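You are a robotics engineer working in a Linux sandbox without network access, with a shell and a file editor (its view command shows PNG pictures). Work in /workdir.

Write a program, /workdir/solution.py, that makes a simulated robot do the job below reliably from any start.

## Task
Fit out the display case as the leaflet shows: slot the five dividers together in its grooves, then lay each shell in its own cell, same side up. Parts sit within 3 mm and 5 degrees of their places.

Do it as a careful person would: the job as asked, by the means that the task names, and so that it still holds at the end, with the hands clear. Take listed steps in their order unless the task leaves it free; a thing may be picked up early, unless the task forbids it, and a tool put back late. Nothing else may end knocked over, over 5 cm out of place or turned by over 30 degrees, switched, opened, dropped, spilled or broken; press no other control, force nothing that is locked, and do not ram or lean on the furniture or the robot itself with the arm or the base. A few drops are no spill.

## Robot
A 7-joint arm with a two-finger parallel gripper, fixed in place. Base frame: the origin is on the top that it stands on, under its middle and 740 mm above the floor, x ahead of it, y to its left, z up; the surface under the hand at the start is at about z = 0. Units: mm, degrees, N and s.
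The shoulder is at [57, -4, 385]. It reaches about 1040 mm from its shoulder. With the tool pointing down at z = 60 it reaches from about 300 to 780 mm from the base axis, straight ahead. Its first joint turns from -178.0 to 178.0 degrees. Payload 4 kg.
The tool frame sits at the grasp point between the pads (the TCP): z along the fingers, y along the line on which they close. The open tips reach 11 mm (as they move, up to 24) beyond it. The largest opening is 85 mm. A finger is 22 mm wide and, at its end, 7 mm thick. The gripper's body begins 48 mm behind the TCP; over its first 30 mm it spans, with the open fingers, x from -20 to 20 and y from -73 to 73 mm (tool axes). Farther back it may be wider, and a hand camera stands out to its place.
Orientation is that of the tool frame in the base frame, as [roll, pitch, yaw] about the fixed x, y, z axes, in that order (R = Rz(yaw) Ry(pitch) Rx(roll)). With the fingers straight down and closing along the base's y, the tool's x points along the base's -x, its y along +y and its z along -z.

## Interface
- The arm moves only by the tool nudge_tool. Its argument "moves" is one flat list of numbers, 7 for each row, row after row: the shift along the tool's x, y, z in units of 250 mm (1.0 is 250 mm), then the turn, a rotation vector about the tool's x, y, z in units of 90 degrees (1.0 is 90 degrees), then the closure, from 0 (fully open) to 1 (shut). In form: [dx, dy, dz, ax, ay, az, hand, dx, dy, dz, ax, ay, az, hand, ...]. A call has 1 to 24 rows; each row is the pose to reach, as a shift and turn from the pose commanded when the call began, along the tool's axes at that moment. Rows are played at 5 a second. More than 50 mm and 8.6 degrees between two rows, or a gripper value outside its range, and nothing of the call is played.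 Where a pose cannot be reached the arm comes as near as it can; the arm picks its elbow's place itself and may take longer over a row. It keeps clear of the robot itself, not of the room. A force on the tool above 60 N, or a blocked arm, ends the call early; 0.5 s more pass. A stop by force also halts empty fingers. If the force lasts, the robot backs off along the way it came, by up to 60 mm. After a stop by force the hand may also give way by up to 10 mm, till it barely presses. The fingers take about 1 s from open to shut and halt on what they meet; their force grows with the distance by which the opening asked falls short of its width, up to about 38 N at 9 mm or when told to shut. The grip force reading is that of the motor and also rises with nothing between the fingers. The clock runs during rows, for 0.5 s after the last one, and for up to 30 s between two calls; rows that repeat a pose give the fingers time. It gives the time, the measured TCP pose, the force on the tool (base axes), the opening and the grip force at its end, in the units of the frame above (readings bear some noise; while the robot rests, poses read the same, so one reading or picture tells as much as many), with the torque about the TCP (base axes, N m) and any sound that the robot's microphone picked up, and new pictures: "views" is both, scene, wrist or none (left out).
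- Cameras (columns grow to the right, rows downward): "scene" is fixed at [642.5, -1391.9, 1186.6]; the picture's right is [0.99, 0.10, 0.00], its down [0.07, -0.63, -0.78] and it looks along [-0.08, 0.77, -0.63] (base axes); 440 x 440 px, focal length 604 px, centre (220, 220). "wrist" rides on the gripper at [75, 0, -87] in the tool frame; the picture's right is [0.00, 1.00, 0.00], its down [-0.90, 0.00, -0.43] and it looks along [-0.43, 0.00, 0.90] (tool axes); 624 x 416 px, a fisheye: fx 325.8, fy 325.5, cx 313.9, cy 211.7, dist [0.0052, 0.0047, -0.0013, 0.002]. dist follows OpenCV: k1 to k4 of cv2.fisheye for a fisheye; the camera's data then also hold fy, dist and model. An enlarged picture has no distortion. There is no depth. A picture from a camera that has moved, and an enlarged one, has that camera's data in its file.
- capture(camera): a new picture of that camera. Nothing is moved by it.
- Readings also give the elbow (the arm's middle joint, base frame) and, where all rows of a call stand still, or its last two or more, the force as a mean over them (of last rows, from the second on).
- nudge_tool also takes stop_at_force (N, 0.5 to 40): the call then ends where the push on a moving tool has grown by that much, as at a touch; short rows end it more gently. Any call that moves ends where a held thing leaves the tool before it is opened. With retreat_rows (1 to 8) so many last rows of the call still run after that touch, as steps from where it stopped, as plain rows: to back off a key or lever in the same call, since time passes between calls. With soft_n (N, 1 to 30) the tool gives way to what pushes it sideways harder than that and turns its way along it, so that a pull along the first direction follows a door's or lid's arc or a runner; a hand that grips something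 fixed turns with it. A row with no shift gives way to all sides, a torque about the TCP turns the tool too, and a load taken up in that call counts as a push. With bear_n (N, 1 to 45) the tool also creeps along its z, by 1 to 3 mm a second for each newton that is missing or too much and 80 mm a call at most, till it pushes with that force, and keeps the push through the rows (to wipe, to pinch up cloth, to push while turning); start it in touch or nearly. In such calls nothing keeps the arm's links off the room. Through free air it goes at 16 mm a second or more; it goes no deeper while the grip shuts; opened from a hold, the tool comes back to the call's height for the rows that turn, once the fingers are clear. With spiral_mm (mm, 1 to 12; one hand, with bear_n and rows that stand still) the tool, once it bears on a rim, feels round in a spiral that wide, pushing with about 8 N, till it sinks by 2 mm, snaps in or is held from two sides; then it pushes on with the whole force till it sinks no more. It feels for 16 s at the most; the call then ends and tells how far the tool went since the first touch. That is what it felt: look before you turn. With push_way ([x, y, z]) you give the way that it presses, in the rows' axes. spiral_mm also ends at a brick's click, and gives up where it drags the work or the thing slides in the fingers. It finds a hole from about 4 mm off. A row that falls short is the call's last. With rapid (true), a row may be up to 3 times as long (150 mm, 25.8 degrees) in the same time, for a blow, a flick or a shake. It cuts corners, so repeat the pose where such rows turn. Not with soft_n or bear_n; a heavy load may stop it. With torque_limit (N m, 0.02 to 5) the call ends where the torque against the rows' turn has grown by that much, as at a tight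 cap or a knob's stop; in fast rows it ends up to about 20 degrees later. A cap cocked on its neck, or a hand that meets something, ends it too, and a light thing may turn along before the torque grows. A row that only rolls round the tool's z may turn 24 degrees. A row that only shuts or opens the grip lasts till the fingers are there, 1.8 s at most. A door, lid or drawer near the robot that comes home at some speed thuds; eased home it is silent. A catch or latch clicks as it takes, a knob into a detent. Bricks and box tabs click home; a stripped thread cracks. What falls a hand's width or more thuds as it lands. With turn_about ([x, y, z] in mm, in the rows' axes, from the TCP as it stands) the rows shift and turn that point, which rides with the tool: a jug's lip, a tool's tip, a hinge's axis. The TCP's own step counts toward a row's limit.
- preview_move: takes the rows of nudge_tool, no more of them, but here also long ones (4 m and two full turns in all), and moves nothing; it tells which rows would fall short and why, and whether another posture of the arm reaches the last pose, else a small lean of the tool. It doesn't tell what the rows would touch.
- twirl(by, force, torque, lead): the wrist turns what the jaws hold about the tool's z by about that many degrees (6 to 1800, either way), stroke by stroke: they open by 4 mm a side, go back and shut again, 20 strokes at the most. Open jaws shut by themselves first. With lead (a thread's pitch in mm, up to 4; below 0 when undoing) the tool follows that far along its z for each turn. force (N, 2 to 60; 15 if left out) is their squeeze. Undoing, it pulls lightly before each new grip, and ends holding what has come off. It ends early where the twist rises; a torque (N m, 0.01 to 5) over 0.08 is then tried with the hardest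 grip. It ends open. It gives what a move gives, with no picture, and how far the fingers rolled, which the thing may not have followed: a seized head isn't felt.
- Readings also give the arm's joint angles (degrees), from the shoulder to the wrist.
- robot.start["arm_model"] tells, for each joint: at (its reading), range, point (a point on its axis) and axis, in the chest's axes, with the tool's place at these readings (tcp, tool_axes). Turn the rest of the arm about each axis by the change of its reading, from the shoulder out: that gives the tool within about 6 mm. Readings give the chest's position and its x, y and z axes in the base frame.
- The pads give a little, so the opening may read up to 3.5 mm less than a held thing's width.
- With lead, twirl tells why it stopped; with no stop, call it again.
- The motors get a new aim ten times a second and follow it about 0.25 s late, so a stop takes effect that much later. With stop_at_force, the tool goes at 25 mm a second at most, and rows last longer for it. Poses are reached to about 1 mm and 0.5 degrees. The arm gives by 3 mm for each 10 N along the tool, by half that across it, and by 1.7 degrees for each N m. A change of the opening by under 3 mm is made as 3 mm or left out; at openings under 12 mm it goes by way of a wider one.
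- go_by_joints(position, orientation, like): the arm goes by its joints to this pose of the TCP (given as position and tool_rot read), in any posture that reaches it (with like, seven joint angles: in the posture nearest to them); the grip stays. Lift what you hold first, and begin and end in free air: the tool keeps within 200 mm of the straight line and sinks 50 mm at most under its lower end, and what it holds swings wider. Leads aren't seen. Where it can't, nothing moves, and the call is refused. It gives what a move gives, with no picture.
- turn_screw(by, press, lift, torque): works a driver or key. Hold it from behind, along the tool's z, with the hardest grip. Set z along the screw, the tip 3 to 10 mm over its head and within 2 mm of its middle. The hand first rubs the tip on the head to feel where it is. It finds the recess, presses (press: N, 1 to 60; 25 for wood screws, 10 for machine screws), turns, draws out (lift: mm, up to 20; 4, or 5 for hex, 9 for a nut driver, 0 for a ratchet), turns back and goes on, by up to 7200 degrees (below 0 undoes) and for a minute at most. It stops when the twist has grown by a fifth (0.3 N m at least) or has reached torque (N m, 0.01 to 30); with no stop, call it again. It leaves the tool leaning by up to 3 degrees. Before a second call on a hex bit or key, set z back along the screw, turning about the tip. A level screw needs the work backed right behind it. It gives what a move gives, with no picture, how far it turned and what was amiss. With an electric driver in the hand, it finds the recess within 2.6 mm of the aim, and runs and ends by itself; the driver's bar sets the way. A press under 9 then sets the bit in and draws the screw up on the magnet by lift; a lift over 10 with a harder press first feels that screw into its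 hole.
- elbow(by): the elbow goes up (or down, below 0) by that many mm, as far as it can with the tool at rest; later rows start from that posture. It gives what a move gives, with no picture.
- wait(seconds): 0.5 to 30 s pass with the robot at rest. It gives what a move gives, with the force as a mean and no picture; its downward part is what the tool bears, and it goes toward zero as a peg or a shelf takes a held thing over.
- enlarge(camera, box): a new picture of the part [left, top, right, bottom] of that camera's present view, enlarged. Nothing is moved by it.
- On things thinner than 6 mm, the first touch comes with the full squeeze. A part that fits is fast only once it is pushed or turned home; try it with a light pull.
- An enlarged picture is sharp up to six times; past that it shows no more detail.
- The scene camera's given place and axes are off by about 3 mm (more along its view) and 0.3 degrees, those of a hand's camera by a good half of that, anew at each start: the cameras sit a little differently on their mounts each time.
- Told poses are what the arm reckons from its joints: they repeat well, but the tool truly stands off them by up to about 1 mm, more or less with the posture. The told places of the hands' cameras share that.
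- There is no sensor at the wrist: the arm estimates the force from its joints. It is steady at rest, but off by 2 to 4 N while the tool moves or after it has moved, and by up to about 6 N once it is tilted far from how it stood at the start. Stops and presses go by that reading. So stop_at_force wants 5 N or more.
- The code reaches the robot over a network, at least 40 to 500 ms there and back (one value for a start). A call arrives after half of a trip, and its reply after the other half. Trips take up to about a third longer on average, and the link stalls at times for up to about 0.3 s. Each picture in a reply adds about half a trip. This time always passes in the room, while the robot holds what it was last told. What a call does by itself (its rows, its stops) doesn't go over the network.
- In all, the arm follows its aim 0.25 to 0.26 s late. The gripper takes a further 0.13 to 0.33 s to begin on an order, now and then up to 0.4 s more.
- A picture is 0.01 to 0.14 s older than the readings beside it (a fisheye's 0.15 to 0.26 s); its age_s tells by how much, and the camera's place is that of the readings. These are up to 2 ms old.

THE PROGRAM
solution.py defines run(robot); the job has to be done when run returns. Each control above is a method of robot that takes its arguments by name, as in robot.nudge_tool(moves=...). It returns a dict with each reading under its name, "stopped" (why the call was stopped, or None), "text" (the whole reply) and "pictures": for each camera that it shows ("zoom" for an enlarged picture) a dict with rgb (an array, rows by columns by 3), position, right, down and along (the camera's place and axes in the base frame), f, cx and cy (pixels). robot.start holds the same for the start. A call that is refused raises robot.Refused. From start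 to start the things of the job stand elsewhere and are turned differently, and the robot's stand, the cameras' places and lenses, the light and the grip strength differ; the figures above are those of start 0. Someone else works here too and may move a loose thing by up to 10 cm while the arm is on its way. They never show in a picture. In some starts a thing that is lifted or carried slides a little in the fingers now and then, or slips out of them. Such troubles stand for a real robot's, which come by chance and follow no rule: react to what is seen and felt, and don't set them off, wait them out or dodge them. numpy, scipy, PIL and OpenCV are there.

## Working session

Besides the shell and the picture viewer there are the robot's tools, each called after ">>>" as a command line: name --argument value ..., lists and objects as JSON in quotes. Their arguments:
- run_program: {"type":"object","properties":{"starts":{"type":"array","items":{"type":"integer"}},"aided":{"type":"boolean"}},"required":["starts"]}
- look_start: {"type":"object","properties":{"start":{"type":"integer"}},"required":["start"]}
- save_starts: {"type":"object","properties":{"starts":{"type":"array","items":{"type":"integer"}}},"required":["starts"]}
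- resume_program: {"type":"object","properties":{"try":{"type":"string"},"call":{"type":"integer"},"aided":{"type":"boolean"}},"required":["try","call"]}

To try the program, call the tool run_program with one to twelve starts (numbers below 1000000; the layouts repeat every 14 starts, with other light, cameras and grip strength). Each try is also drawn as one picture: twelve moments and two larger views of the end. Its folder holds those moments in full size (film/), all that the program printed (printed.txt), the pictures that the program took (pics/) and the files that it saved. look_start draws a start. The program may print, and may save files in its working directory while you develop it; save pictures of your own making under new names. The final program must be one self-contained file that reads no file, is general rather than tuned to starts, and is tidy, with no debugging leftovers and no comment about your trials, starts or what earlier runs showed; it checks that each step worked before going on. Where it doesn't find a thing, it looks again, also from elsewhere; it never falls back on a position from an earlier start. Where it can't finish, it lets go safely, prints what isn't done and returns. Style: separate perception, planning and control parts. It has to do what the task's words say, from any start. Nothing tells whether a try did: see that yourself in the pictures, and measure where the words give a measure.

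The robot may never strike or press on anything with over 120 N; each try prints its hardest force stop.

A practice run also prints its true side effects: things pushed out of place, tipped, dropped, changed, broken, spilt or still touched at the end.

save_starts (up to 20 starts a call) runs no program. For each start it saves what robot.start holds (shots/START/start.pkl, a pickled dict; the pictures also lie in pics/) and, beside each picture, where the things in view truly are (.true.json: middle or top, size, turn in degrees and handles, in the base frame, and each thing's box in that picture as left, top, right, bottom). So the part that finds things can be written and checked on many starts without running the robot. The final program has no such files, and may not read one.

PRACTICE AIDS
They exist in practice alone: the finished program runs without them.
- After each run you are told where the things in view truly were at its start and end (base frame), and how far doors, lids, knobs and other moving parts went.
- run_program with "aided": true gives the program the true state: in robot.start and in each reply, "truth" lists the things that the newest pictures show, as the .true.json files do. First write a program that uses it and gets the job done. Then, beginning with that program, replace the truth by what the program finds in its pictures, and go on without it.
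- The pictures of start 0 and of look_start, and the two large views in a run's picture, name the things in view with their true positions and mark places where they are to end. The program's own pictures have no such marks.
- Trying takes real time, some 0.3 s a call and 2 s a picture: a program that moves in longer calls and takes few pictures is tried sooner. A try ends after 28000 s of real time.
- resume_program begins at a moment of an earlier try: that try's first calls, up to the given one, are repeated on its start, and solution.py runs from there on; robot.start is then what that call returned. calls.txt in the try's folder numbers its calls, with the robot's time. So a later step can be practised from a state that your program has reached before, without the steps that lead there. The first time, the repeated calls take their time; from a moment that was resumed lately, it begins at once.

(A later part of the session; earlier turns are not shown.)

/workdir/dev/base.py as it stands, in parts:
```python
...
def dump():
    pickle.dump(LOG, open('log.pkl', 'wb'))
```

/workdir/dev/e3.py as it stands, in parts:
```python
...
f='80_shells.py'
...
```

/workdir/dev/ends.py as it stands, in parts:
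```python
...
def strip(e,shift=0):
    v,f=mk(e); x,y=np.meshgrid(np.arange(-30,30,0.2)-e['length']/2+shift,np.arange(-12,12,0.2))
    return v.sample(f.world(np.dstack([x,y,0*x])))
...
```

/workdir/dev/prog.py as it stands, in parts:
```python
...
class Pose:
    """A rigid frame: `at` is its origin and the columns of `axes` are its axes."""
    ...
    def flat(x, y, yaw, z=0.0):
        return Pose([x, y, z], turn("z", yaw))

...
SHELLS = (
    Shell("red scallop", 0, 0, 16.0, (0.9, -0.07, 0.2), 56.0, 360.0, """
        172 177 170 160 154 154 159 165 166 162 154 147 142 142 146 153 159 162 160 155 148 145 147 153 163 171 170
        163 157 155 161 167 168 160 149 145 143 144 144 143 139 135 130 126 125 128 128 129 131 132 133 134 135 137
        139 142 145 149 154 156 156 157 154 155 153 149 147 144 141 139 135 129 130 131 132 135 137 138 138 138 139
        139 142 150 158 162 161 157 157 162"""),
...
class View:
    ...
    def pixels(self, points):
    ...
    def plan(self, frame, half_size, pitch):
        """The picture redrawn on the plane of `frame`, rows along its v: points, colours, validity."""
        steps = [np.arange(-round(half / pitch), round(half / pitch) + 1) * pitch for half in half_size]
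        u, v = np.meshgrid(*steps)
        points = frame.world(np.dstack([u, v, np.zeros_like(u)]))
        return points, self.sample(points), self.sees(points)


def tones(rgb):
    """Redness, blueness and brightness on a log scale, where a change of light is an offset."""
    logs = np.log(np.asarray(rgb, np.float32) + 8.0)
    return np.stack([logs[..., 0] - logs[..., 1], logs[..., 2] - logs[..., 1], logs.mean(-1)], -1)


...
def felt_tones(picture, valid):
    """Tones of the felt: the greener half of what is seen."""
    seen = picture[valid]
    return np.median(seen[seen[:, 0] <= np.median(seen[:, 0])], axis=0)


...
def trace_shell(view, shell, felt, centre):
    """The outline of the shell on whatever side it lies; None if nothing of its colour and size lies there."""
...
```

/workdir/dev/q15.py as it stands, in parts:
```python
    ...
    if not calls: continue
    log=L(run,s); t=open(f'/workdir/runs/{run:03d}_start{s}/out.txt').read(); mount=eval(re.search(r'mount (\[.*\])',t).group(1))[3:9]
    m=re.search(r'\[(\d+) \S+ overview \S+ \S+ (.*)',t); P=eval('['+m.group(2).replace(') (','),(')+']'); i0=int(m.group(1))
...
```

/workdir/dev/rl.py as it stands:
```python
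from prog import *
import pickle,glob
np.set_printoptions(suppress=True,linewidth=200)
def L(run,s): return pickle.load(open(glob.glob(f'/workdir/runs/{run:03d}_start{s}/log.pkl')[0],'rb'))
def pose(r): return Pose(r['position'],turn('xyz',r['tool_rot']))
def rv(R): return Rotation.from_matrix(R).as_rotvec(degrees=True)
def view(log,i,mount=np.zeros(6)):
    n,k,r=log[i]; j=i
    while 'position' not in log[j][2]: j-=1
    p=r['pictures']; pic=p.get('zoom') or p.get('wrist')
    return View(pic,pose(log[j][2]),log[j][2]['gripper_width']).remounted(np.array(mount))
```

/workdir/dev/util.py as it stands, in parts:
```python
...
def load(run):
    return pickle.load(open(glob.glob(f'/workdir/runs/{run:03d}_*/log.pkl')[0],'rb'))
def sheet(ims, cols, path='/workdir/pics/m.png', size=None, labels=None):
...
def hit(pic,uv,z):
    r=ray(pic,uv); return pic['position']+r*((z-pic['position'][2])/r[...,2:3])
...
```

```bash
cd /workdir/dev; ls -la ../runs/047*/log.pkl | awk '{print int($5/1e6)}' | tr '\n' ' '; echo; grep -h -B4 "TRUE 0" ../runs/047_start59[356]/out.txt | grep -E "fit|side|SIDE" | sed -E 's/ [0-9]+s\]/]/; s/SIDE.* (True|False)/\1/' | cut -c1-70 | head -36 | tr '\n' ';' | sed 's/  */ /g'; show(){ awk -F'[][ ]' -v a=$2 -v b=$3 '$2>=a && $2<=b' ../runs/047_start$1/out.txt | sed 's/the commanded pose.*one//' | cut -c1-140 | grep -v "  case\|  rack\|overview"; echo; }; echo; show 595 1330 1385; show 594 550 621; show 594 870 884
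```

```text
166 153 428 287 278 166 
[986] fit violet snail [ 315.9 -245. ] 31.9 0.78 1.0;[986] side violet snail [0.35 0.43] 1.0;[986] False;[1171] fit violet snail [ 340.2 -227.2] 9.7 0.84 1.0;[1171] side violet snail [0.3 0.4] 1.0;[1171] False;[1358] fit violet snail [ 325.4 -246.1] -158.3 0.78 1.0;[1358] side violet snail [0.28 0.33] 1.0;[1358] False;[2073] fit violet snail [ 338. -238.1] 16.9 0.82 1.0;[2073] side violet snail [0.32 0.38] 1.0;[2073] False;[2170] fit violet snail [ 339.8 -249.1] -174.0 0.75 1.0;[2170] side violet snail [0.31 0.39] 1.0;[2170] False;[2391] fit violet snail [ 340.8 -249. ] -177.2 0.8 1.0;[2391] side violet snail [0.28 0.45] 1.0;[2391] False;[2408] fit violet snail [ 340.7 -248.5] -177.2 0.77 1.0;[2408] side violet snail [0.29 0.46] 1.0;[2408] False;[2427] fit violet snail [ 341. -248.6] -177.3 0.72 1.0;[2427] side violet snail [0.31 0.41] 1.0;[2427] False;[2446] fit violet snail [ 341.1 -248.7] -177.3 0.8 1.0;[2446] side violet snail [0.3 0.43] 1.0;[2446] False;[2634] fit violet snail [ 340.9 -249.2] -177.3 0.77 1.0;[2634] side violet snail [0.29 0.42] 1.0;[2634] False;[2651] fit violet snail [ 340.7 -248.5] -177.3 0.83 1.0;[2651] side violet snail [0.29 0.42] 1.0;[2651] False;[2670] fit violet snail [ 341. -248.6] -177.3 0.76 1.0;[2670] side violet snail [0.3 0.44] 1.0;[2670] False;
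[1331 2051s]    fit cream turret [452.1  71.3] -66.9 0.55 1.0
[1331 2051s]    side cream turret [0.59 0.6 ] 1.0
[1331 2051s] SIDE cream turret 447.5404793929227 71.19384347526146 8.5 True
[1331 2051s] TRUE 0
[1347 2054s]    grip cream turret -133 26 16.5
[1352 2073s]    gripped -9.2 [-1.8  1.   7.3] [-0.1  0.6  2.3] [  1.8  63.4 -31.4 135.1 -51.8 -56.   14.5]
[1352 2073s] cream turret: the fingers missed it
[1353 2074s]   STOP stopped in row 3: the held thing left the tool;  [443.7  77.1  83.6] [443.7  76.5 100. ] [  0.8  53.2 -33.8 136.6 -60.5 
[1367 2091s]    fit cream turret [448.4  61.1] -144.9 0.43 0.72
[1369 2094s]    grip cream turret -133 0 16.5
[1373 2106s]    gripped 0.2 [-1.5  0.   2.6] [0.  0.  0.4] [-25.5  68.6 -52.4 115.3 -96.8 -47.9   2.2]
[1378 2116s]    placed 0.2 [-2.   0.9  4.3] [0.1 0.2 0.2] [  3.7  79.9 -67.8 101.  -96.2 -66.7 125.3]

[550 962s] DROP black periwinkle row 0 of 6 [540.1 328.9  82. ]
[550 962s] black periwinkle: the arm stopped on its way
[562 978s]    trace black periwinkle [573.6 327.5] 0.47 0.92 22.1
[569 989s]   search [544. 332.  18.] periwinkle 0.53
[573 993s]    trace black periwinkle [631.3 327.9] 0.35 0.96 22.6
[573 993s]   search [544. 332.  18.] periwinkle 0.43
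[577 997s]    trace black periwinkle [631.4 328. ] 0.36 0.96 22.4
[580 1002s]   search [660. 296.   0.] periwinkle 0.30
[584 1006s]    trace black periwinkle [706.  310.4] 0.37 0.9 16.8
[584 1006s]   search [660. 296.   0.] periwinkle 0.23
[588 1011s]    trace black periwinkle [736.7 183.4] 0.46 0.96 25.1
[591 1018s]   search [375. 284.   0.] periwinkle 0.29
[595 1022s]    trace black periwinkle [339.1 340.7] 0.8 0.49 14.1
[595 1022s]   search [375. 284.   0.] periwinkle 0.26
[599 1026s]    trace black periwinkle [339.  340.3] 0.81 0.54 14.1
[602 1034s]   search [650. 119.   0.] periwinkle 0.33
[606 1038s]    trace black periwinkle [579.5 247.7] 0.49 0.95 17.8
[606 1038s]   search [650. 119.   0.] periwinkle 0.26
[610 1042s]    trace black periwinkle [637.2 188.1] 0.44 0.97 19.8
[613 1050s]   search [451.  93.   0.] periwinkle 0.20
[617 1056s]    trace black periwinkle [581.9 183.4] 0.47 0.94 25.3
[617 1056s]   search [451.  93.   0.] periwinkle 0.19
[621 1062s]    trace black periwinkle [482.3 230.1] 0.51 0.69 23.8
[621 1062s] black periwinkle: it is nowhere to be seen

[872 1406s]    trace black periwinkle [581.5 183.3] 0.49 0.91 25.1
[875 1413s]   search [376. 285.   0.] periwinkle 0.28
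[879 1417s]    trace black periwinkle [382.7 360.8] 0.66 0.51 15.3
[883 1421s]    fit black periwinkle [382. 364.] -144.8 0.27 0.4
[883 1421s] SIDE black periwinkle 381.98820035304135 361.7981317014749 18.0 False
[883 1421s] TRUE 131
[884 1424s] black periwinkle: no grip is in reach
```

```bash
cd /workdir/dev; cat ../runs/047*/out.txt | grep -E "   side |TRUE" | awk '/side/{s=$5" "$6" "$7" "$8" "$9; next} {if(s!="" && $4!=0) printf "%s T%s; ", s, $4; s=""}'; echo; cat > q20.py <<'E'
from rl import *
import re,sys
from util import hit
out=[]
for d in sorted(glob.glob('/workdir/runs/047_start*')):
    log=pickle.load(open(d+'/log.pkl','rb')); t=open(d+'/out.txt').read(); mount=eval(re.search(r'mount (\[.*\])',t).group(1))[3:9]
    for l in t.splitlines():
        m=re.match(r'\[(\d+) \S+ overview \S+ \S+ \((\S+), (\S+), (\S+)\)',l)
        if m: ov=(int(m.group(1)),Pose.flat(*map(float,m.groups()[1:])))
        m=re.match(r'\[(\d+) \S+ +trace (\w+ \w+)',l)
        if m:
            i=int(m.group(1)); sh=[s for s in SHELLS if s.name==m.group(2)][0]
            _,c,val=view(log,ov[0],mount).plan(ov[1],(300.,300.),6.); felt=felt_tones(tones(c),val)
            pic=log[i][2]['pictures']['zoom']; v=view(log,i,mount); v.rgb=v.rgb.astype(np.uint8)
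            tr=[x for n,k,r in log[i-1:i+1] for x in r.get('truth',[]) if sh.name.split()[1] in x['name']]
            z=tr[0]['centre'][2] if tr else 15.
            h,w=pic['rgb'].shape[:2]; c=hit(pic,[w/2,h/2],z)
            out.append((d[-3:],i,SHELLS.index(sh),v,felt,c,np.array(tr[0]['centre']) if tr else None))
pickle.dump(out,open('traces.pkl','wb')); print(len(out))
E
python3 q20.py; cat > q21.py <<'E'
from rl import *
from util import sheet
import io,contextlib,collections
ims=[];lab=[];C=collections.Counter()
for d,i,k,v,felt,c,tr in pickle.load(open('traces.pkl','rb')):
    sh=SHELLS[k]; v.rgb=v.rgb.astype(np.float32); f=io.StringIO()
    with contextlib.redirect_stdout(f): o=trace_shell(v,sh,felt,c)
    if k>9: continue
    near=tr is not None and np.abs(tr-c)[:2].max()<24
    ok=o is not None and tr is not None and np.linalg.norm((o.mean(0)-tr)[:2])<8
    key='hit' if ok else 'false' if o is not None else 'miss' if near else 'none'; C[sh.name,key]+=1
    if key in('false','miss') and C[sh.name,key]<=4:
        im=v.rgb.astype(np.uint8).copy()
        if o is not None: cv2.polylines(im,[v.pixels(o).astype(np.int32)],True,(255,0,255),1)
        ims.append(im); lab.append(f'{d} {i} {key}'); print(d,i,key,f.getvalue().strip(),tr)
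print(dict(C))
if ims: sheet(ims,4,labels=lab,size=300)
E
python3 q21.py
```

```text
conch [0.97 0.96] 1.0  T-1; snail [0.34 0.31] 0.74  T32; snail [0.32 0.31] 0.75  T32; snail [0.13 0.26] 0.71  T32; snail [0.37 0.22] 0.72  T32; turret [0.45 0.44] 0.76  T134; turret [0.44 0.26] 0.69  T99; turret [0.45 0.32] 0.72  T84; turret [0.48 0.46] 0.71  T117; turret [0.48 0.56] 0.71  T88; turret [0.38 0.34] 0.69  T88; turret [0.5 0.27] 0.76  T117; 
170
594 573 miss trace black periwinkle [631.2 328.1] 0.35 0.96 22.5 [638. 343.  18.]
594 577 miss trace black periwinkle [631.2 327.7] 0.36 0.96 22.5 [638. 343.  18.]
594 595 false trace black periwinkle [339.1 340.6] 0.8 0.49 14.1 [638. 343.  18.]
594 599 false trace black periwinkle [339.  340.4] 0.81 0.54 14.1 [638. 343.  18.]
594 644 miss trace black periwinkle [631.9 328.1] 0.36 0.96 22.7 [638. 343.  18.]
594 648 miss trace black periwinkle [630.5 327.8] 0.36 0.96 22.5 [638. 343.  18.]
594 666 false trace black periwinkle [339.  340.4] 0.81 0.57 14.1 [638. 343.  18.]
594 670 false trace black periwinkle [439.6 367.6] 0.64 0.55 11.2 [638. 343.  18.]
595 1327 false trace cream turret [439.8  69.2] 0.55 0.46 8.4 [451.  70.   8.]
{('orange whelk', 'none'): 1, ('orange whelk', 'hit'): 1, ('violet snail', 'none'): 6, ('violet snail', 'hit'): 73, ('black periwinkle', 'none'): 31, ('black periwinkle', 'miss'): 10, ('black periwinkle', 'false'): 15, ('cream turret', 'none'): 2, ('cream turret', 'hit'): 28, ('cream turret', 'false'): 1}
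```

View /workdir/pics/m.png

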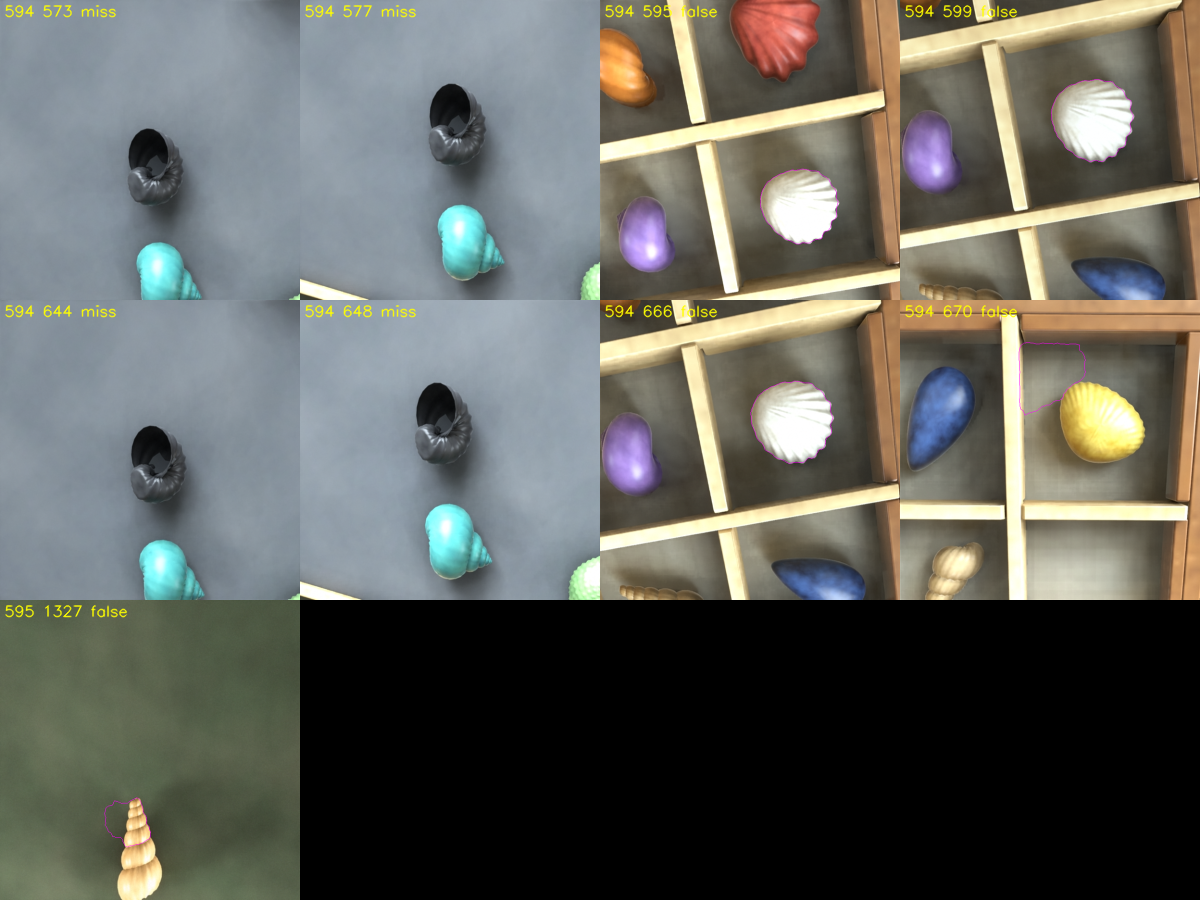

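```bash
cd /workdir; ls src dev | head -100; wc -l src/*.py; cat src/80_shells.py
```

```text
dev:
base.py
build.py
calls.py
cases.py
col.py
drep.sh
drift.py
drop.py
e1.py
e2.py
e3.py
e4.py
e5.py
e6.py
e7.py
e8.py
ed.py
ends.py
exp1.py
exp2.py
exp3.py
exp4.py
fing.py
fits.py
flip.py
grips.py
harness.py
inj.py
irep.sh
jam.py
jrep.sh
leaf.npy
leaf.py
mktable.py
mktable2.py
old_prog.py
out14.pkl
out7.pkl
outl.py
outl2.py
prog.py
prog037.py
prog038.py
q1.py
q10.py
q11.py
q12.py
q13.py
q14.py
q15.py
q16.py
q17.py
q18.py
q19.py
q2.py
q20.py
q21.py
q3.py
q4.py
q5.py
q6.py
q7.py
q8.py
q9.py
r1.txt
r2.txt
rep.sh
replay.py
replay2.py
res.py
rl.py
roll.py
sdrop.py
seats.pkl
shd.py
shl.py
src_018
src_020
src_023
src_027
src_034
src_036b
src_039
src_045
srep.sh
st.py
t_acc.py
t_amb.py
t_back.py
t_back2.py
t_bar.py
t_case.py
t_case2.py
t_coarse.py
t_cue.py
t_end.py
t_end2.py
t_end3.py
t_end4.py
   141 src/10_head.py
    91 src/11_blocks.py
   103 src/12_shells.py
    86 src/20_view.py
    97 src/22_coarse.py
   174 src/24_edges.py
    55 src/26_divider.py
   133 src/27_stray.py
   161 src/28_shell.py
   318 src/40_plan.py
   193 src/50_arm.py
   186 src/60_bench.py
   391 src/70_dividers.py
   320 src/80_shells.py
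    32 src/90_run.py
  2481 total


# ---------------------------------------------------------------------------------------------
# Control: shells
# ---------------------------------------------------------------------------------------------

SEARCH_HEIGHT, INSPECTION_HEIGHT = 330.0, 190.0
SHELL_LIFT, SHELL_CLEARANCE, NUDGE_LIFT = 45.0, 26.0, 4.0
SQUEEZE = 9.0
MOST_ROLLS = 100
CASE_PULL = 4.0  # the least that the hand feels when the case hangs on the fingers

# Errors (shift, turn) that pass right after a shell is laid, and in a later check.
AIMED, PASSABLE = (1.5, 2.2), (2.2, 3.5)


class ShellLayer:
    """Lays the shells in their cells.

    `laid` holds those last seen or let go there, `loose` the frames of the others.
    `yaws` keeps track of how each is turned, since one that looks the same from several sides doesn't show it.
    `fallen` holds those that may lie on a wrong side, `portraits` how each looked at first.
    """

    def __init__(self, bench):
        self.bench, self.arm = bench, bench.arm
        self.laid, self.loose, self.yaws = set(), {}, {}
        self.fallen, self.portraits = set(), {}
        self.in_hand, self.carried, self.rolls = False, 0, 0

    def lay_all(self):
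        """Goes over all shells until a round finds each in its place; gives those that are not."""
        self._start_afresh()
        for tolerance in (AIMED, PASSABLE, PASSABLE, PASSABLE):
            before = self.carried
            astray = [shell for shell in SHELLS if not self._lay(shell, tolerance)]
            if self.carried == before:
                break
        return astray

    def _lay(self, shell, tolerance):
        """Looks at the shell and moves it until it lies in its place."""
        let_go = None
        for tries_left in range(5, -1, -1):
            try:
                frame = self._turn_back(shell) if shell in self.fallen else self._locate(shell, self._inspect)
                goal = self._goal(shell)
                shift, twist = np.linalg.norm(frame.at - goal.at), abs(wrap(frame.yaw - goal.yaw))
                if shift < 30: print('SHELL', shell.name, (goal.inverse() * frame).at[:2].round(1), round(wrap(frame.yaw - goal.yaw), 1))  #D
                limit = tolerance if tries_left > 1 else PASSABLE
                if shift < limit[0] and twist < limit[1]:
                    return True
                if tries_left == 0 or self._cell_is_taken(shell):
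                    return False
                if let_go and shift < 6.0 and twist < 20.0:
                    let_go = self._nudge(shell, frame, let_go)
                else:
                    let_go = self._move(shell, frame)
            except Failure as failure:
                let_go = None
                self._recover(shell, failure)
        return False

    def _recover(self, shell, failure):
        print(f"{shell.name}: {failure}")
        if self.in_hand:
            self.fallen.add(shell)
        self.in_hand = False
        self._start_afresh()

    def _start_afresh(self):
        try:
            self.bench.set_down_load()
            self.bench.go_to_hub(self.bench.case.yaw - 90.0)
            self.arm.open_to(FULL_OPENING)
            self.bench.overview()
        except Failure as failure:
            print(f"looking again: {failure}")

    def _goal(self, shell):
        return self.bench.case * shell.cell

    def _in_cell(self, shell, point):
        return np.abs(self._goal(shell).local(point)[:2]).max() < CELL_PITCH / 2

    def _note(self, shell, frame):
        """Records where a shell lies; None if that is not known."""
        self.laid.discard(shell)
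        self.loose.pop(shell, None)
        if frame is not None and self._in_cell(shell, frame.at):
            self.laid.add(shell)
        elif frame is not None:
            self.loose[shell] = frame

    def _note_let_go(self, shell, frame):
        self.yaws[shell] = frame.yaw
        self._note(shell, Pose.flat(*frame.at[:2], frame.yaw, shell.level))

    def _cell_is_taken(self, shell):
        return any(other in self.fallen or self._inspect(other, frame.at) for other, frame in list(self.loose.items())
                   if other is not shell and self._in_cell(shell, frame.at))

    def _obstacles(self, shell):
        others = [frame.world(other.outline[0]) for other, frame in self.loose.items() if other is not shell]
        return np.vstack([self.bench.obstacles(), *others])

    def _resting(self, shell, point):
        return np.array([*point[:2], self.bench.floor_at(point) + shell.height / 2])

    def _inspect(self, shell, point):
        """The shell's exact frame if it lies at `point`, else None. In the case, the view also gives the case's."""
        bench, point = self.bench, self._resting(shell, point)
        view = bench.look_down_at(point, INSPECTION_HEIGHT)
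        if np.all(np.abs(bench.case.local(point)[:2]) < CASE_INSIDE) and not bench.refit_case(view, 1.5):
            raise Failure("the case is not where it was")
        view = self.arm.look_closer(view, point, 36.0)
        frame = fit_shell(view, shell, bench.felt, point)
        if frame is not None and self._lies_right(shell, view, frame):
            known = self.yaws.get(shell, bench.case.yaw)
            self.yaws[shell] = known + wrap(frame.yaw - known, shell.period)
            frame = Pose(frame.at, turn("z", self.yaws[shell]))
        else:
            frame = None
        self._note(shell, frame)
        return frame

    def _lies_right(self, shell, view, frame):
        portrait = self.portraits.setdefault(shell, markings(view, shell, frame))
        return shell not in self.fallen or is_same_side_up(portrait, view, shell, frame)

    def _trace(self, shell, point):
        """The outline of a fallen shell if it lies about `point`, on whatever side; else None."""
        view, point = self.bench.look_down_at(point, INSPECTION_HEIGHT), self._resting(shell, point)
        outline = trace_shell(self.arm.look_closer(view, point, 50.0), shell, self.bench.felt, point)
        known = cKDTree(np.vstack([self._others(shell), self.bench.obstacles()])[:, :2])
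        return outline if outline is not None and known.query(outline.mean(0)[:2])[0] > 6.0 else None

    def _others(self, shell):
        """Points on the middles of the other shells."""
        frames = {**self.loose, **{other: self._goal(other) for other in self.laid}}
        return np.vstack([np.zeros(3)] + [frame.world(0.5 * other.outline[0])
                                          for other, frame in frames.items() if other is not shell])

    def _locate(self, shell, examine):
        """Looks where the shell was, then round there, then over the tray, the case and the table before them."""
        bench = self.bench
        last = self._goal(shell) if shell in self.laid else self.loose.get(shell)
        if last is not None:
            found = examine(shell, last.at)
            if found is not None:
                return found
            bench.overview()
        places = [bench.tray.at, bench.case.at] + [bench.case.world([u, -200.0, 0.0]) for u in (250.0, 50.0)]
        avoid = bench.obstacles()
        for centre in ([last.at] if last else []) + places:
            view = bench.look_down_at(centre, SEARCH_HEIGHT)
            for _ in range(2):
                rough = self._search(view, centre, shell, avoid)
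                if rough is None:
                    break
                found = examine(shell, rough.at)
                if found is not None:
                    return found
                avoid = np.vstack([avoid, rough.world(0.5 * shell.outline[0])])
        self.fallen.add(shell)
        raise Failure("it is nowhere to be seen")

    def _search(self, view, centre, shell, avoid):
        """The best match of the shell in a wide view, or None. Other shells that show clearly are noted on the way."""
        sought, least = SHELLS, 0.25
        if shell in self.fallen:
            sought, least, avoid = [shell], 0.12, np.vstack([avoid, self._others(shell)])
        found = find_shells(view, sought, self.bench.felt, centre, self.bench.leaflet, avoid)
        print('  search', centre.round(), *[f'{s.name.split()[1]} {v[0]:.2f}' for s, v in found.items()])  #D
        for other, (score, frame) in found.items():
            if other is not shell and other not in self.laid and score > (0.5 if other in self.loose else 0.36):
                self._note(other, frame)
        score, frame = found[shell]
        return frame if score > least else None

    def _turn_back(self, shell):
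        """Rolls a fallen shell over on the open table until it lies the same side up as before; gives its frame."""
        while True:
            outline = self._locate(shell, self._trace)
            middle = outline.mean(axis=0)
            frame = self._inspect(shell, middle)
            if frame is not None:
                self.fallen.remove(shell)
                return frame
            self._note(shell, Pose(middle))
            if self.rolls == MOST_ROLLS:
                raise Failure("it won't come to lie the right side up")
            self.rolls += 1
            if is_in_the_open(middle, self.bench.case):
                grip, lean = self._outline_grip(shell, outline, rolling_stances(outline, self.rolls)), ROLLED_LEAN
            else:
                grip = self._outline_grip(shell, outline, firm_stances(outline))
                lean = grip.hand.lean
            try:
                self._bring_into_the_open(shell, grip, lean)
            except Failure as failure:
                self._recover(shell, failure)

    def _outline_grip(self, shell, outline, stances):
        self.arm.raise_elbow()
        floor = self.bench.floor_at(outline.mean(axis=0))
        for grip in islice(outline_grips(outline, floor, stances, self.bench.leaflet, self._obstacles(shell)), 60):
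            if self.arm.can_reach([grip.hand.raised(SHELL_LIFT), grip.hand]):
                print('   outline grip', round(grip.hand.heading), round(grip.hand.lean), round(grip.width, 1))  #D
                return grip
        raise Failure("no grip is in reach")

    def _bring_into_the_open(self, shell, grip, lean):
        """Lays the shell on the table before the case; it is rolled by as much as `lean` differs from the grip's."""
        arm, bench = self.arm, self.bench
        self._pick(shell, WORLD, grip)
        arm.travel([arm.aim.raised(SHELL_LIFT)], 12.0)
        bench.go_to_hub(bench.case.yaw - 45.0)
        hands = hands_in_the_open(bench.case, lean, grip.width)
        hand = next((each for each in hands if arm.can_reach([each.raised(CLEAR_HEIGHT), each])), None)
        if hand is None:
            raise Failure("the table before the case is out of reach")
        self._note_let_go(shell, hand * grip.hand.inverse() * Pose.flat(*grip.hand.at[:2], self.yaws.get(shell, 0.0)))
        arm.travel([hand.raised(CLEAR_HEIGHT), hand.raised(30.0)])
        arm.touch_down(hand, 25.0, 0.0)
        print('   rolled', round(hand.heading - bench.case.yaw), (arm.pose.at - hand.at).round(1), arm.opening, arm.force, arm.joints)  #D
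        self._release(arm.opening + 14.0)
        arm.travel([hand.raised(CLEAR_HEIGHT)], 20.0)
        bench.go_to_hub(bench.case.yaw - 90.0)

    def _move(self, shell, frame):
        """Brings the shell into its cell, or else to a place from where that can be done."""
        self.arm.raise_elbow()
        goal, outline = self._goal(shell), frame.world(shell.outline[0])
        for grip in islice(shell_grips(shell, frame, goal, self.bench.leaflet, self._obstacles(shell)), 30):
            pick, place = frame * grip.hand, goal * grip.hand
            above = pick.raised(SHELL_LIFT)
            if self.arm.can_reach([above, pick, above, place.raised(SHELL_LIFT), place]):
                print('   grip', shell.name, round(grip.hand.heading), round(grip.hand.lean), round(grip.width, 1))  #D
                return self._carry(shell, frame, grip)
        print('   RELAY')  #D
        grip = self._outline_grip(shell, outline, firm_stances(outline))
        self._bring_into_the_open(shell, grip, grip.hand.lean)
        return None

    def _carry(self, shell, frame, grip):
        """Brings the shell into its cell; gives the grip as it stood in the room on letting go."""
        arm, bench = self.arm, self.bench
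        self._pick(shell, frame, grip)
        try:
            arm.travel([arm.aim.raised(SHELL_LIFT)], 12.0)
            for _ in range(3):
                arm.travel([(self._goal(shell) * grip.hand).raised(SHELL_LIFT)])
                if bench.refit_case(arm.look(), 1.5):
                    hand = self._goal(shell) * grip.hand
                    arm.travel([hand.raised(SHELL_CLEARANCE)])
                    return self._set_down(shell, hand, grip)
                bench.overview()
            raise Failure("the case keeps moving")
        except Failure:
            self._put_aside(shell, frame, grip)
            raise

    def _nudge(self, shell, frame, let_go):
        """Lifts the shell just off the floor of its cell and moves it by its error."""
        grip, goal = plan_nudge(frame, self._goal(shell), let_go, self._obstacles(shell))
        print('   nudge', round(wrap((frame * grip.hand).heading - let_go.hand.heading), 1), round(wrap(goal.yaw - frame.yaw), 1))  #D
        self._pick(shell, frame, grip)
        hand = goal * grip.hand
        self.arm.travel([self.arm.aim.raised(NUDGE_LIFT), hand.raised(NUDGE_LIFT)], 4.0)
        return self._set_down(shell, hand, grip)

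    def _opening(self, shell, hand, width):
        return room_to_open(hand, width, self._obstacles(shell)) or width + 2.0

    def _pick(self, shell, frame, grip):
        arm, hand = self.arm, frame * grip.hand
        arm.open_to(self._opening(shell, hand, grip.width))
        arm.travel([hand.raised(SHELL_LIFT), hand.raised(SHELL_CLEARANCE)])
        if not arm.lower_to(hand, 3.0):
            self._note(shell, None)
            raise Failure("the fingers met something on their way down")
        arm.open_to(grip.width - SQUEEZE)
        self.carried += 1
        print('   gripped', round(arm.opening - grip.width, 1), arm.force, (arm.pose.at - hand.at).round(1), arm.joints)  #D
        if not arm.is_holding:
            raise Failure("the fingers missed it")
        self.in_hand = True

    def _release(self, opening):
        self.arm.open_to(opening)
        self.in_hand = False

    def _set_down(self, shell, hand, grip):
        arm = self.arm
        arm.lower_to(hand.raised(-0.5), 2.0, 6.0)
        print('   placed', round(arm.opening - grip.width, 1), arm.force, (arm.pose.at - hand.at).round(1), arm.joints)  #D
        if not arm.is_holding:
            raise Failure("it has slipped out of the fingers")
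        if arm.pose.at[2] > hand.at[2] + 10.0:
            raise Failure("it met something on its way down")
        let_go = ShellGrip(Pose([*arm.pose.at[:2], hand.at[2]], hand.axes), grip.width)
        self._note_let_go(shell, hand * grip.hand.inverse())
        self._release(min(self._opening(shell, hand, grip.width), grip.width + 7.0))
        arm.travel([hand.raised(SHELL_LIFT)], 12.0)
        if arm.force[2] < -CASE_PULL and not self.bench.refit_case(arm.look(), 1.5):
            if arm.lower_to(hand, 6.0, 12.0):
                arm.open_to(grip.width - SQUEEZE)
            raise Failure("the fingers have jammed in its cell")
        return let_go

    def _put_aside(self, shell, frame, grip):
        """Lays a held shell down at `frame`; one that has fallen is to be sought below the hand."""
        arm, hand = self.arm, frame * grip.hand
        if arm.is_holding:
            arm.rise_to(hand.at[2] + SHELL_LIFT)
            arm.travel([hand.raised(SHELL_LIFT), hand.raised(SHELL_CLEARANCE)])
            self._set_down(shell, hand, grip)
        else:
            self._note_let_go(shell, arm.pose * grip.hand.inverse())
```

```bash
cd /workdir; cat src/28_shell.py; cat dev/q21.py; cat dev/ed.py
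```

```text
# ---------------------------------------------------------------------------------------------
# Perception: shells
# ---------------------------------------------------------------------------------------------

SHELL_RADIUS, SEARCH_SPAN = 25.0, 160.0
MARKING_PITCH = 0.35
FAINT_EDGE = 0.08
FAINT_DETAIL = 0.08
EXPOSURES = (-0.4, 0.0, 0.3, 0.6)
SHELL_TONE_SPREAD = np.array([0.16, 0.18, 0.45], np.float32)


def shell_likeness(picture, shell, felt):
    looks = [exposed(felt + shell.tones, gain) for gain in EXPOSURES]
    return np.max([likeness(picture, look, SHELL_TONE_SPREAD) for look in looks], axis=0)


def shell_cues(colours, shell, felt, pitch):
    """Per pixel: the direction of its edge, as a doubled angle, and its likeness to the shell."""
    smooth = cv2.GaussianBlur(np.sqrt(colours + 4.0), (0, 0), 0.8)
    along_v, along_u = np.gradient(smooth, axis=(0, 1))
    uu, vv, uv = (along_u ** 2).sum(-1), (along_v ** 2).sum(-1), (along_u * along_v).sum(-1)
    edges = np.dstack([uu - vv, 2 * uv]) / (uu + vv + FAINT_EDGE)[..., None]
    detail = np.abs(smooth - cv2.GaussianBlur(smooth, (0, 0), 1.8 / pitch)).mean(-1)
    plain = np.clip(1.5 - cv2.GaussianBlur(detail, (0, 0), 1.5 / pitch) / FAINT_DETAIL, 0.0, 1.0)
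    picture = tones(colours)
    tray = likeness(picture, felt + TRAY_BASE, SHELL_TONE_SPREAD)
    return edges, shell_likeness(picture, shell, felt) * (1.0 - plain * tray ** 0.25)


def shell_patterns(shell, yaw, pitch):
    """Weights that average the cues over the outline and over the inside of a shell at this turn."""
    half = round(SHELL_RADIUS / pitch)
    points, normals = ((part @ turn("z", yaw).T)[:, :2] for part in shell.outline)
    edges = np.zeros((2 * half + 1, 2 * half + 1, 2), np.float32)
    columns, rows = np.round(points / pitch + half).astype(int).T
    np.add.at(edges, (rows, columns), np.column_stack([normals ** 2 @ [1, -1], 2 * normals.prod(axis=1)]))
    core = np.round((points - 1.5 * normals) / pitch + half).astype(np.int32)
    inside = cv2.fillPoly(np.zeros(edges.shape[:2], np.float32), [core], 1.0)
    return edges / len(points), inside / inside.sum()


def match_shell(view, shell, felt, centre, span, yaw_step, pitch):
    """Places within `span` of `centre`, how well the shell matches at each (1 at best), and at what turn."""
    points, colours, valid = view.plan(Pose(centre), [span + SHELL_RADIUS] * 2, pitch)
    edges, colour = shell_cues(colours, shell, felt, pitch)
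    cues = (edges * valid[..., None]).astype(np.float32), (colour * valid).astype(np.float32)
    yaws, scores = np.arange(0.0, shell.period, yaw_step), []
    for yaw in yaws:
        outline, inside = (cv2.matchTemplate(cue, pattern, cv2.TM_CCORR)
                           for cue, pattern in zip(cues, shell_patterns(shell, yaw, pitch)))
        scores.append((0.2 + 0.8 * outline) * inside)
    half = round(SHELL_RADIUS / pitch)
    return points[half:-half, half:-half], np.max(scores, axis=0), yaws[np.argmax(scores, axis=0)]


def best_match(points, scores, yaws):
    best = np.unravel_index(scores.argmax(), scores.shape)
    return float(scores[best]), Pose(points[best], turn("z", yaws[best]))


def find_shells(view, shells, felt, centre, leaflet, avoid):
    """Score and rough frame of each shell: the clearest first, none on another, on the leaflet or near `avoid`."""
    matches = {shell: match_shell(view, shell, felt, [*centre[:2], shell.level], SEARCH_SPAN, 9.0, 1.0)
               for shell in shells}
    places = matches[shells[0]][0]
    free = (leaflet.local(places)[..., 1] < 0.0) & (cKDTree(avoid[:, :2]).query(places[..., :2])[0] > 8.0)
    found = {}
    while matches:
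        bests = {shell: best_match(points, scores * free, yaws) for shell, (points, scores, yaws) in matches.items()}
        shell = max(bests, key=lambda each: bests[each][0])
        found[shell] = bests[shell]
        free &= np.linalg.norm((places - found[shell][1].at)[..., :2], axis=-1) > 17.0
        del matches[shell]
    return found


def outline_trace(view, shell, frame, reach):
    points, normals = shell.outline
    samples = np.hstack([points, normals, np.tile([*ANY_CHANGE_OF_TONE, 0.3], (len(points), 1))])
    return Trace(view, frame, samples, reach)


def outline_support(view, shell, frame):
    """The share of the shell's outline that the view shows; blur may make it look a little larger or smaller."""
    trace = outline_trace(view, shell, frame, 0.8)
    errors = trace.misfit(frame)
    blur = np.median(errors).clip(-2.0, 2.0) if len(errors) else 0.0
    return np.sum(np.abs(errors - blur) < 2.0) / max(len(trace.sought), 1)


def fit_shell(view, shell, felt, centre):
    """The shell's frame from an enlarged picture; None if its outline isn't there as in the leaflet."""
    score, frame = best_match(*match_shell(view, shell, felt, centre, 9.0, 3.0, 0.4))
    values = np.zeros(3)
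    for reach in (1.2, 0.8, 0.8):
        trace = outline_trace(view, shell, frame * Pose.flat(*values), reach)
        values = solve(lambda v: trace.misfit(frame * Pose.flat(*v)), [1.0, 1.0, 15.0], values)
    frame = frame * Pose.flat(*values)
    print('   fit', shell.name, frame.at[:2].round(1), round(frame.yaw, 1), round(score, 2), round(outline_support(view, shell, frame), 2))  #D
    return frame if score > 0.25 and outline_support(view, shell, frame) > 0.68 else None


def markings(view, shell, frame):
    """The shell's top in its own frame: its fine shading, and the direction of its ribs as a doubled angle."""
    def blurred(picture, size):
        return cv2.GaussianBlur(picture, (0, 0), size / MARKING_PITCH)

    light = tones(view.plan(frame.raised(0.3 * shell.height), [SHELL_RADIUS] * 2, MARKING_PITCH)[1])[..., 2]
    shading = blurred(light, 0.4) - blurred(light, 1.6)
    along_v, along_u = np.gradient(blurred(light, 0.35) - blurred(light, 2.0))
    uu, vv, uv = (blurred(part, 0.7) for part in (along_u ** 2, along_v ** 2, along_u * along_v))
    ribs = np.dstack([uu - vv, 2 * uv]) / (uu + vv + 1e-5)[..., None]
    return (shading / np.sqrt(blurred(shading ** 2, 2.5) + 1.5e-4))[..., None], ribs


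def is_same_side_up(portrait, view, shell, frame):
    """Compares the shell's middle with `portrait`, its markings as they were seen before."""
    size = len(portrait[0])
    corners = np.round(0.7 * shell.outline[0][:, :2] / MARKING_PITCH + size // 2).astype(np.int32)
    middle = cv2.fillPoly(np.zeros((size, size), np.uint8), [corners], 1)[4:-4, 4:-4]
    turns = np.add.outer(np.arange(0.0, 360.0, shell.period), (-3.0, 0.0, 3.0)).ravel()
    scores = [[cv2.matchTemplate(now, before[4:-4, 4:-4], cv2.TM_CCORR_NORMED, mask=middle).max()
               for now, before in zip(markings(view, shell, frame * Pose.flat(0.0, 0.0, yaw)), portrait)]
              for yaw in turns]
    support = outline_support(view, shell, frame)
    print('   side', shell.name, np.max(scores, axis=0).round(2), round(support, 2))  #D
    return support > 0.81 and np.max(scores, axis=0).sum() + support > 1.78


def best_loop(gains, stiffness):
    """For each row of `gains` a column, such that their sum is high and the closed line that they form is smooth."""
    count, columns = len(gains), np.arange(gains.shape[1])
    costs, totals, origins = stiffness * np.subtract.outer(columns, columns) ** 2, np.zeros(len(columns)), []
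    for row in np.vstack([gains] * 3):
        origins.append((totals - costs).argmax(axis=1))
        totals = (totals - costs).max(axis=1) + row
    path = [totals.argmax()]
    for origin in origins[:count:-1]:
        path.append(origin[path[-1]])
    return np.array(path[::-1][:count])


def trace_shell(view, shell, felt, centre):
    """The outline of the shell on whatever side it lies; None if nothing of its colour and size lies there."""
    centre = best_match(*match_shell(view, shell, felt, centre, 24.0, 15.0, 1.0))[1].at
    radii, rays = np.arange(2.0, 27.0, 0.4), np.array([direction(angle) for angle in np.arange(0.0, 360.0, 5.0)])
    for _ in range(3):
        points = centre + rays[:, None] * radii[:, None]
        picture = tones(np.mean([view.sample(points + shift) for shift in 0.25 * rays[::18]], axis=0))
        slope = np.linalg.norm(gaussian_filter1d(picture * (1.0, 1.0, 0.35), 1.0, axis=1, order=1), axis=-1)
        sharpness, own = slope / (slope + 0.02), shell_likeness(picture, shell, felt)
        path = best_loop(sharpness + 0.02 * np.cumsum(own - 0.45, axis=1) - 2.0 * (radii < 6.5), 0.01)
        outline = points[np.arange(len(rays)), path]
        centre = (outline.max(axis=0) + outline.min(axis=0)) / 2
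    is_sharp = sharpness[np.arange(len(rays)), path].mean() > 0.55
    is_coloured = own[radii < radii[path, None]].mean() > 0.25
    print('   trace', shell.name, centre[:2].round(1), sharpness[np.arange(len(rays)), path].mean().round(2), own[radii < radii[path, None]].mean().round(2), radii[path].mean().round(1))  #D
    return outline if is_sharp and is_coloured and 8.0 < radii[path].mean() < 17.0 else None
from rl import *
from util import sheet
import io,contextlib,collections
ims=[];lab=[];C=collections.Counter()
for d,i,k,v,felt,c,tr in pickle.load(open('traces.pkl','rb')):
    sh=SHELLS[k]; v.rgb=v.rgb.astype(np.float32); f=io.StringIO()
    with contextlib.redirect_stdout(f): o=trace_shell(v,sh,felt,c)
    if k>9: continue
    near=tr is not None and np.abs(tr-c)[:2].max()<24
    ok=o is not None and tr is not None and np.linalg.norm((o.mean(0)-tr)[:2])<8
    key='hit' if ok else 'false' if o is not None else 'miss' if near else 'none'; C[sh.name,key]+=1
    if key in('false','miss') and C[sh.name,key]<=4:
        im=v.rgb.astype(np.uint8).copy()
        if o is not None: cv2.polylines(im,[v.pixels(o).astype(np.int32)],True,(255,0,255),1)
        ims.append(im); lab.append(f'{d} {i} {key}'); print(d,i,key,f.getvalue().strip(),tr)
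print(dict(C))
if ims: sheet(ims,4,labels=lab,size=300)
def sub(f,a,b,n=1):
    p=f'/workdir/src/{f}'; t=open(p).read(); assert a in t,(f,a); open(p,'w').write(t.replace(a,b) if n==0 else t.replace(a,b,n))
def cut(f,a,b,new):
    p=f'/workdir/src/{f}'; t=open(p).read(); i=t.index(a); j=t.index(b,i) if b else len(t); open(p,'w').write(t[:i]+new+t[j:])
```

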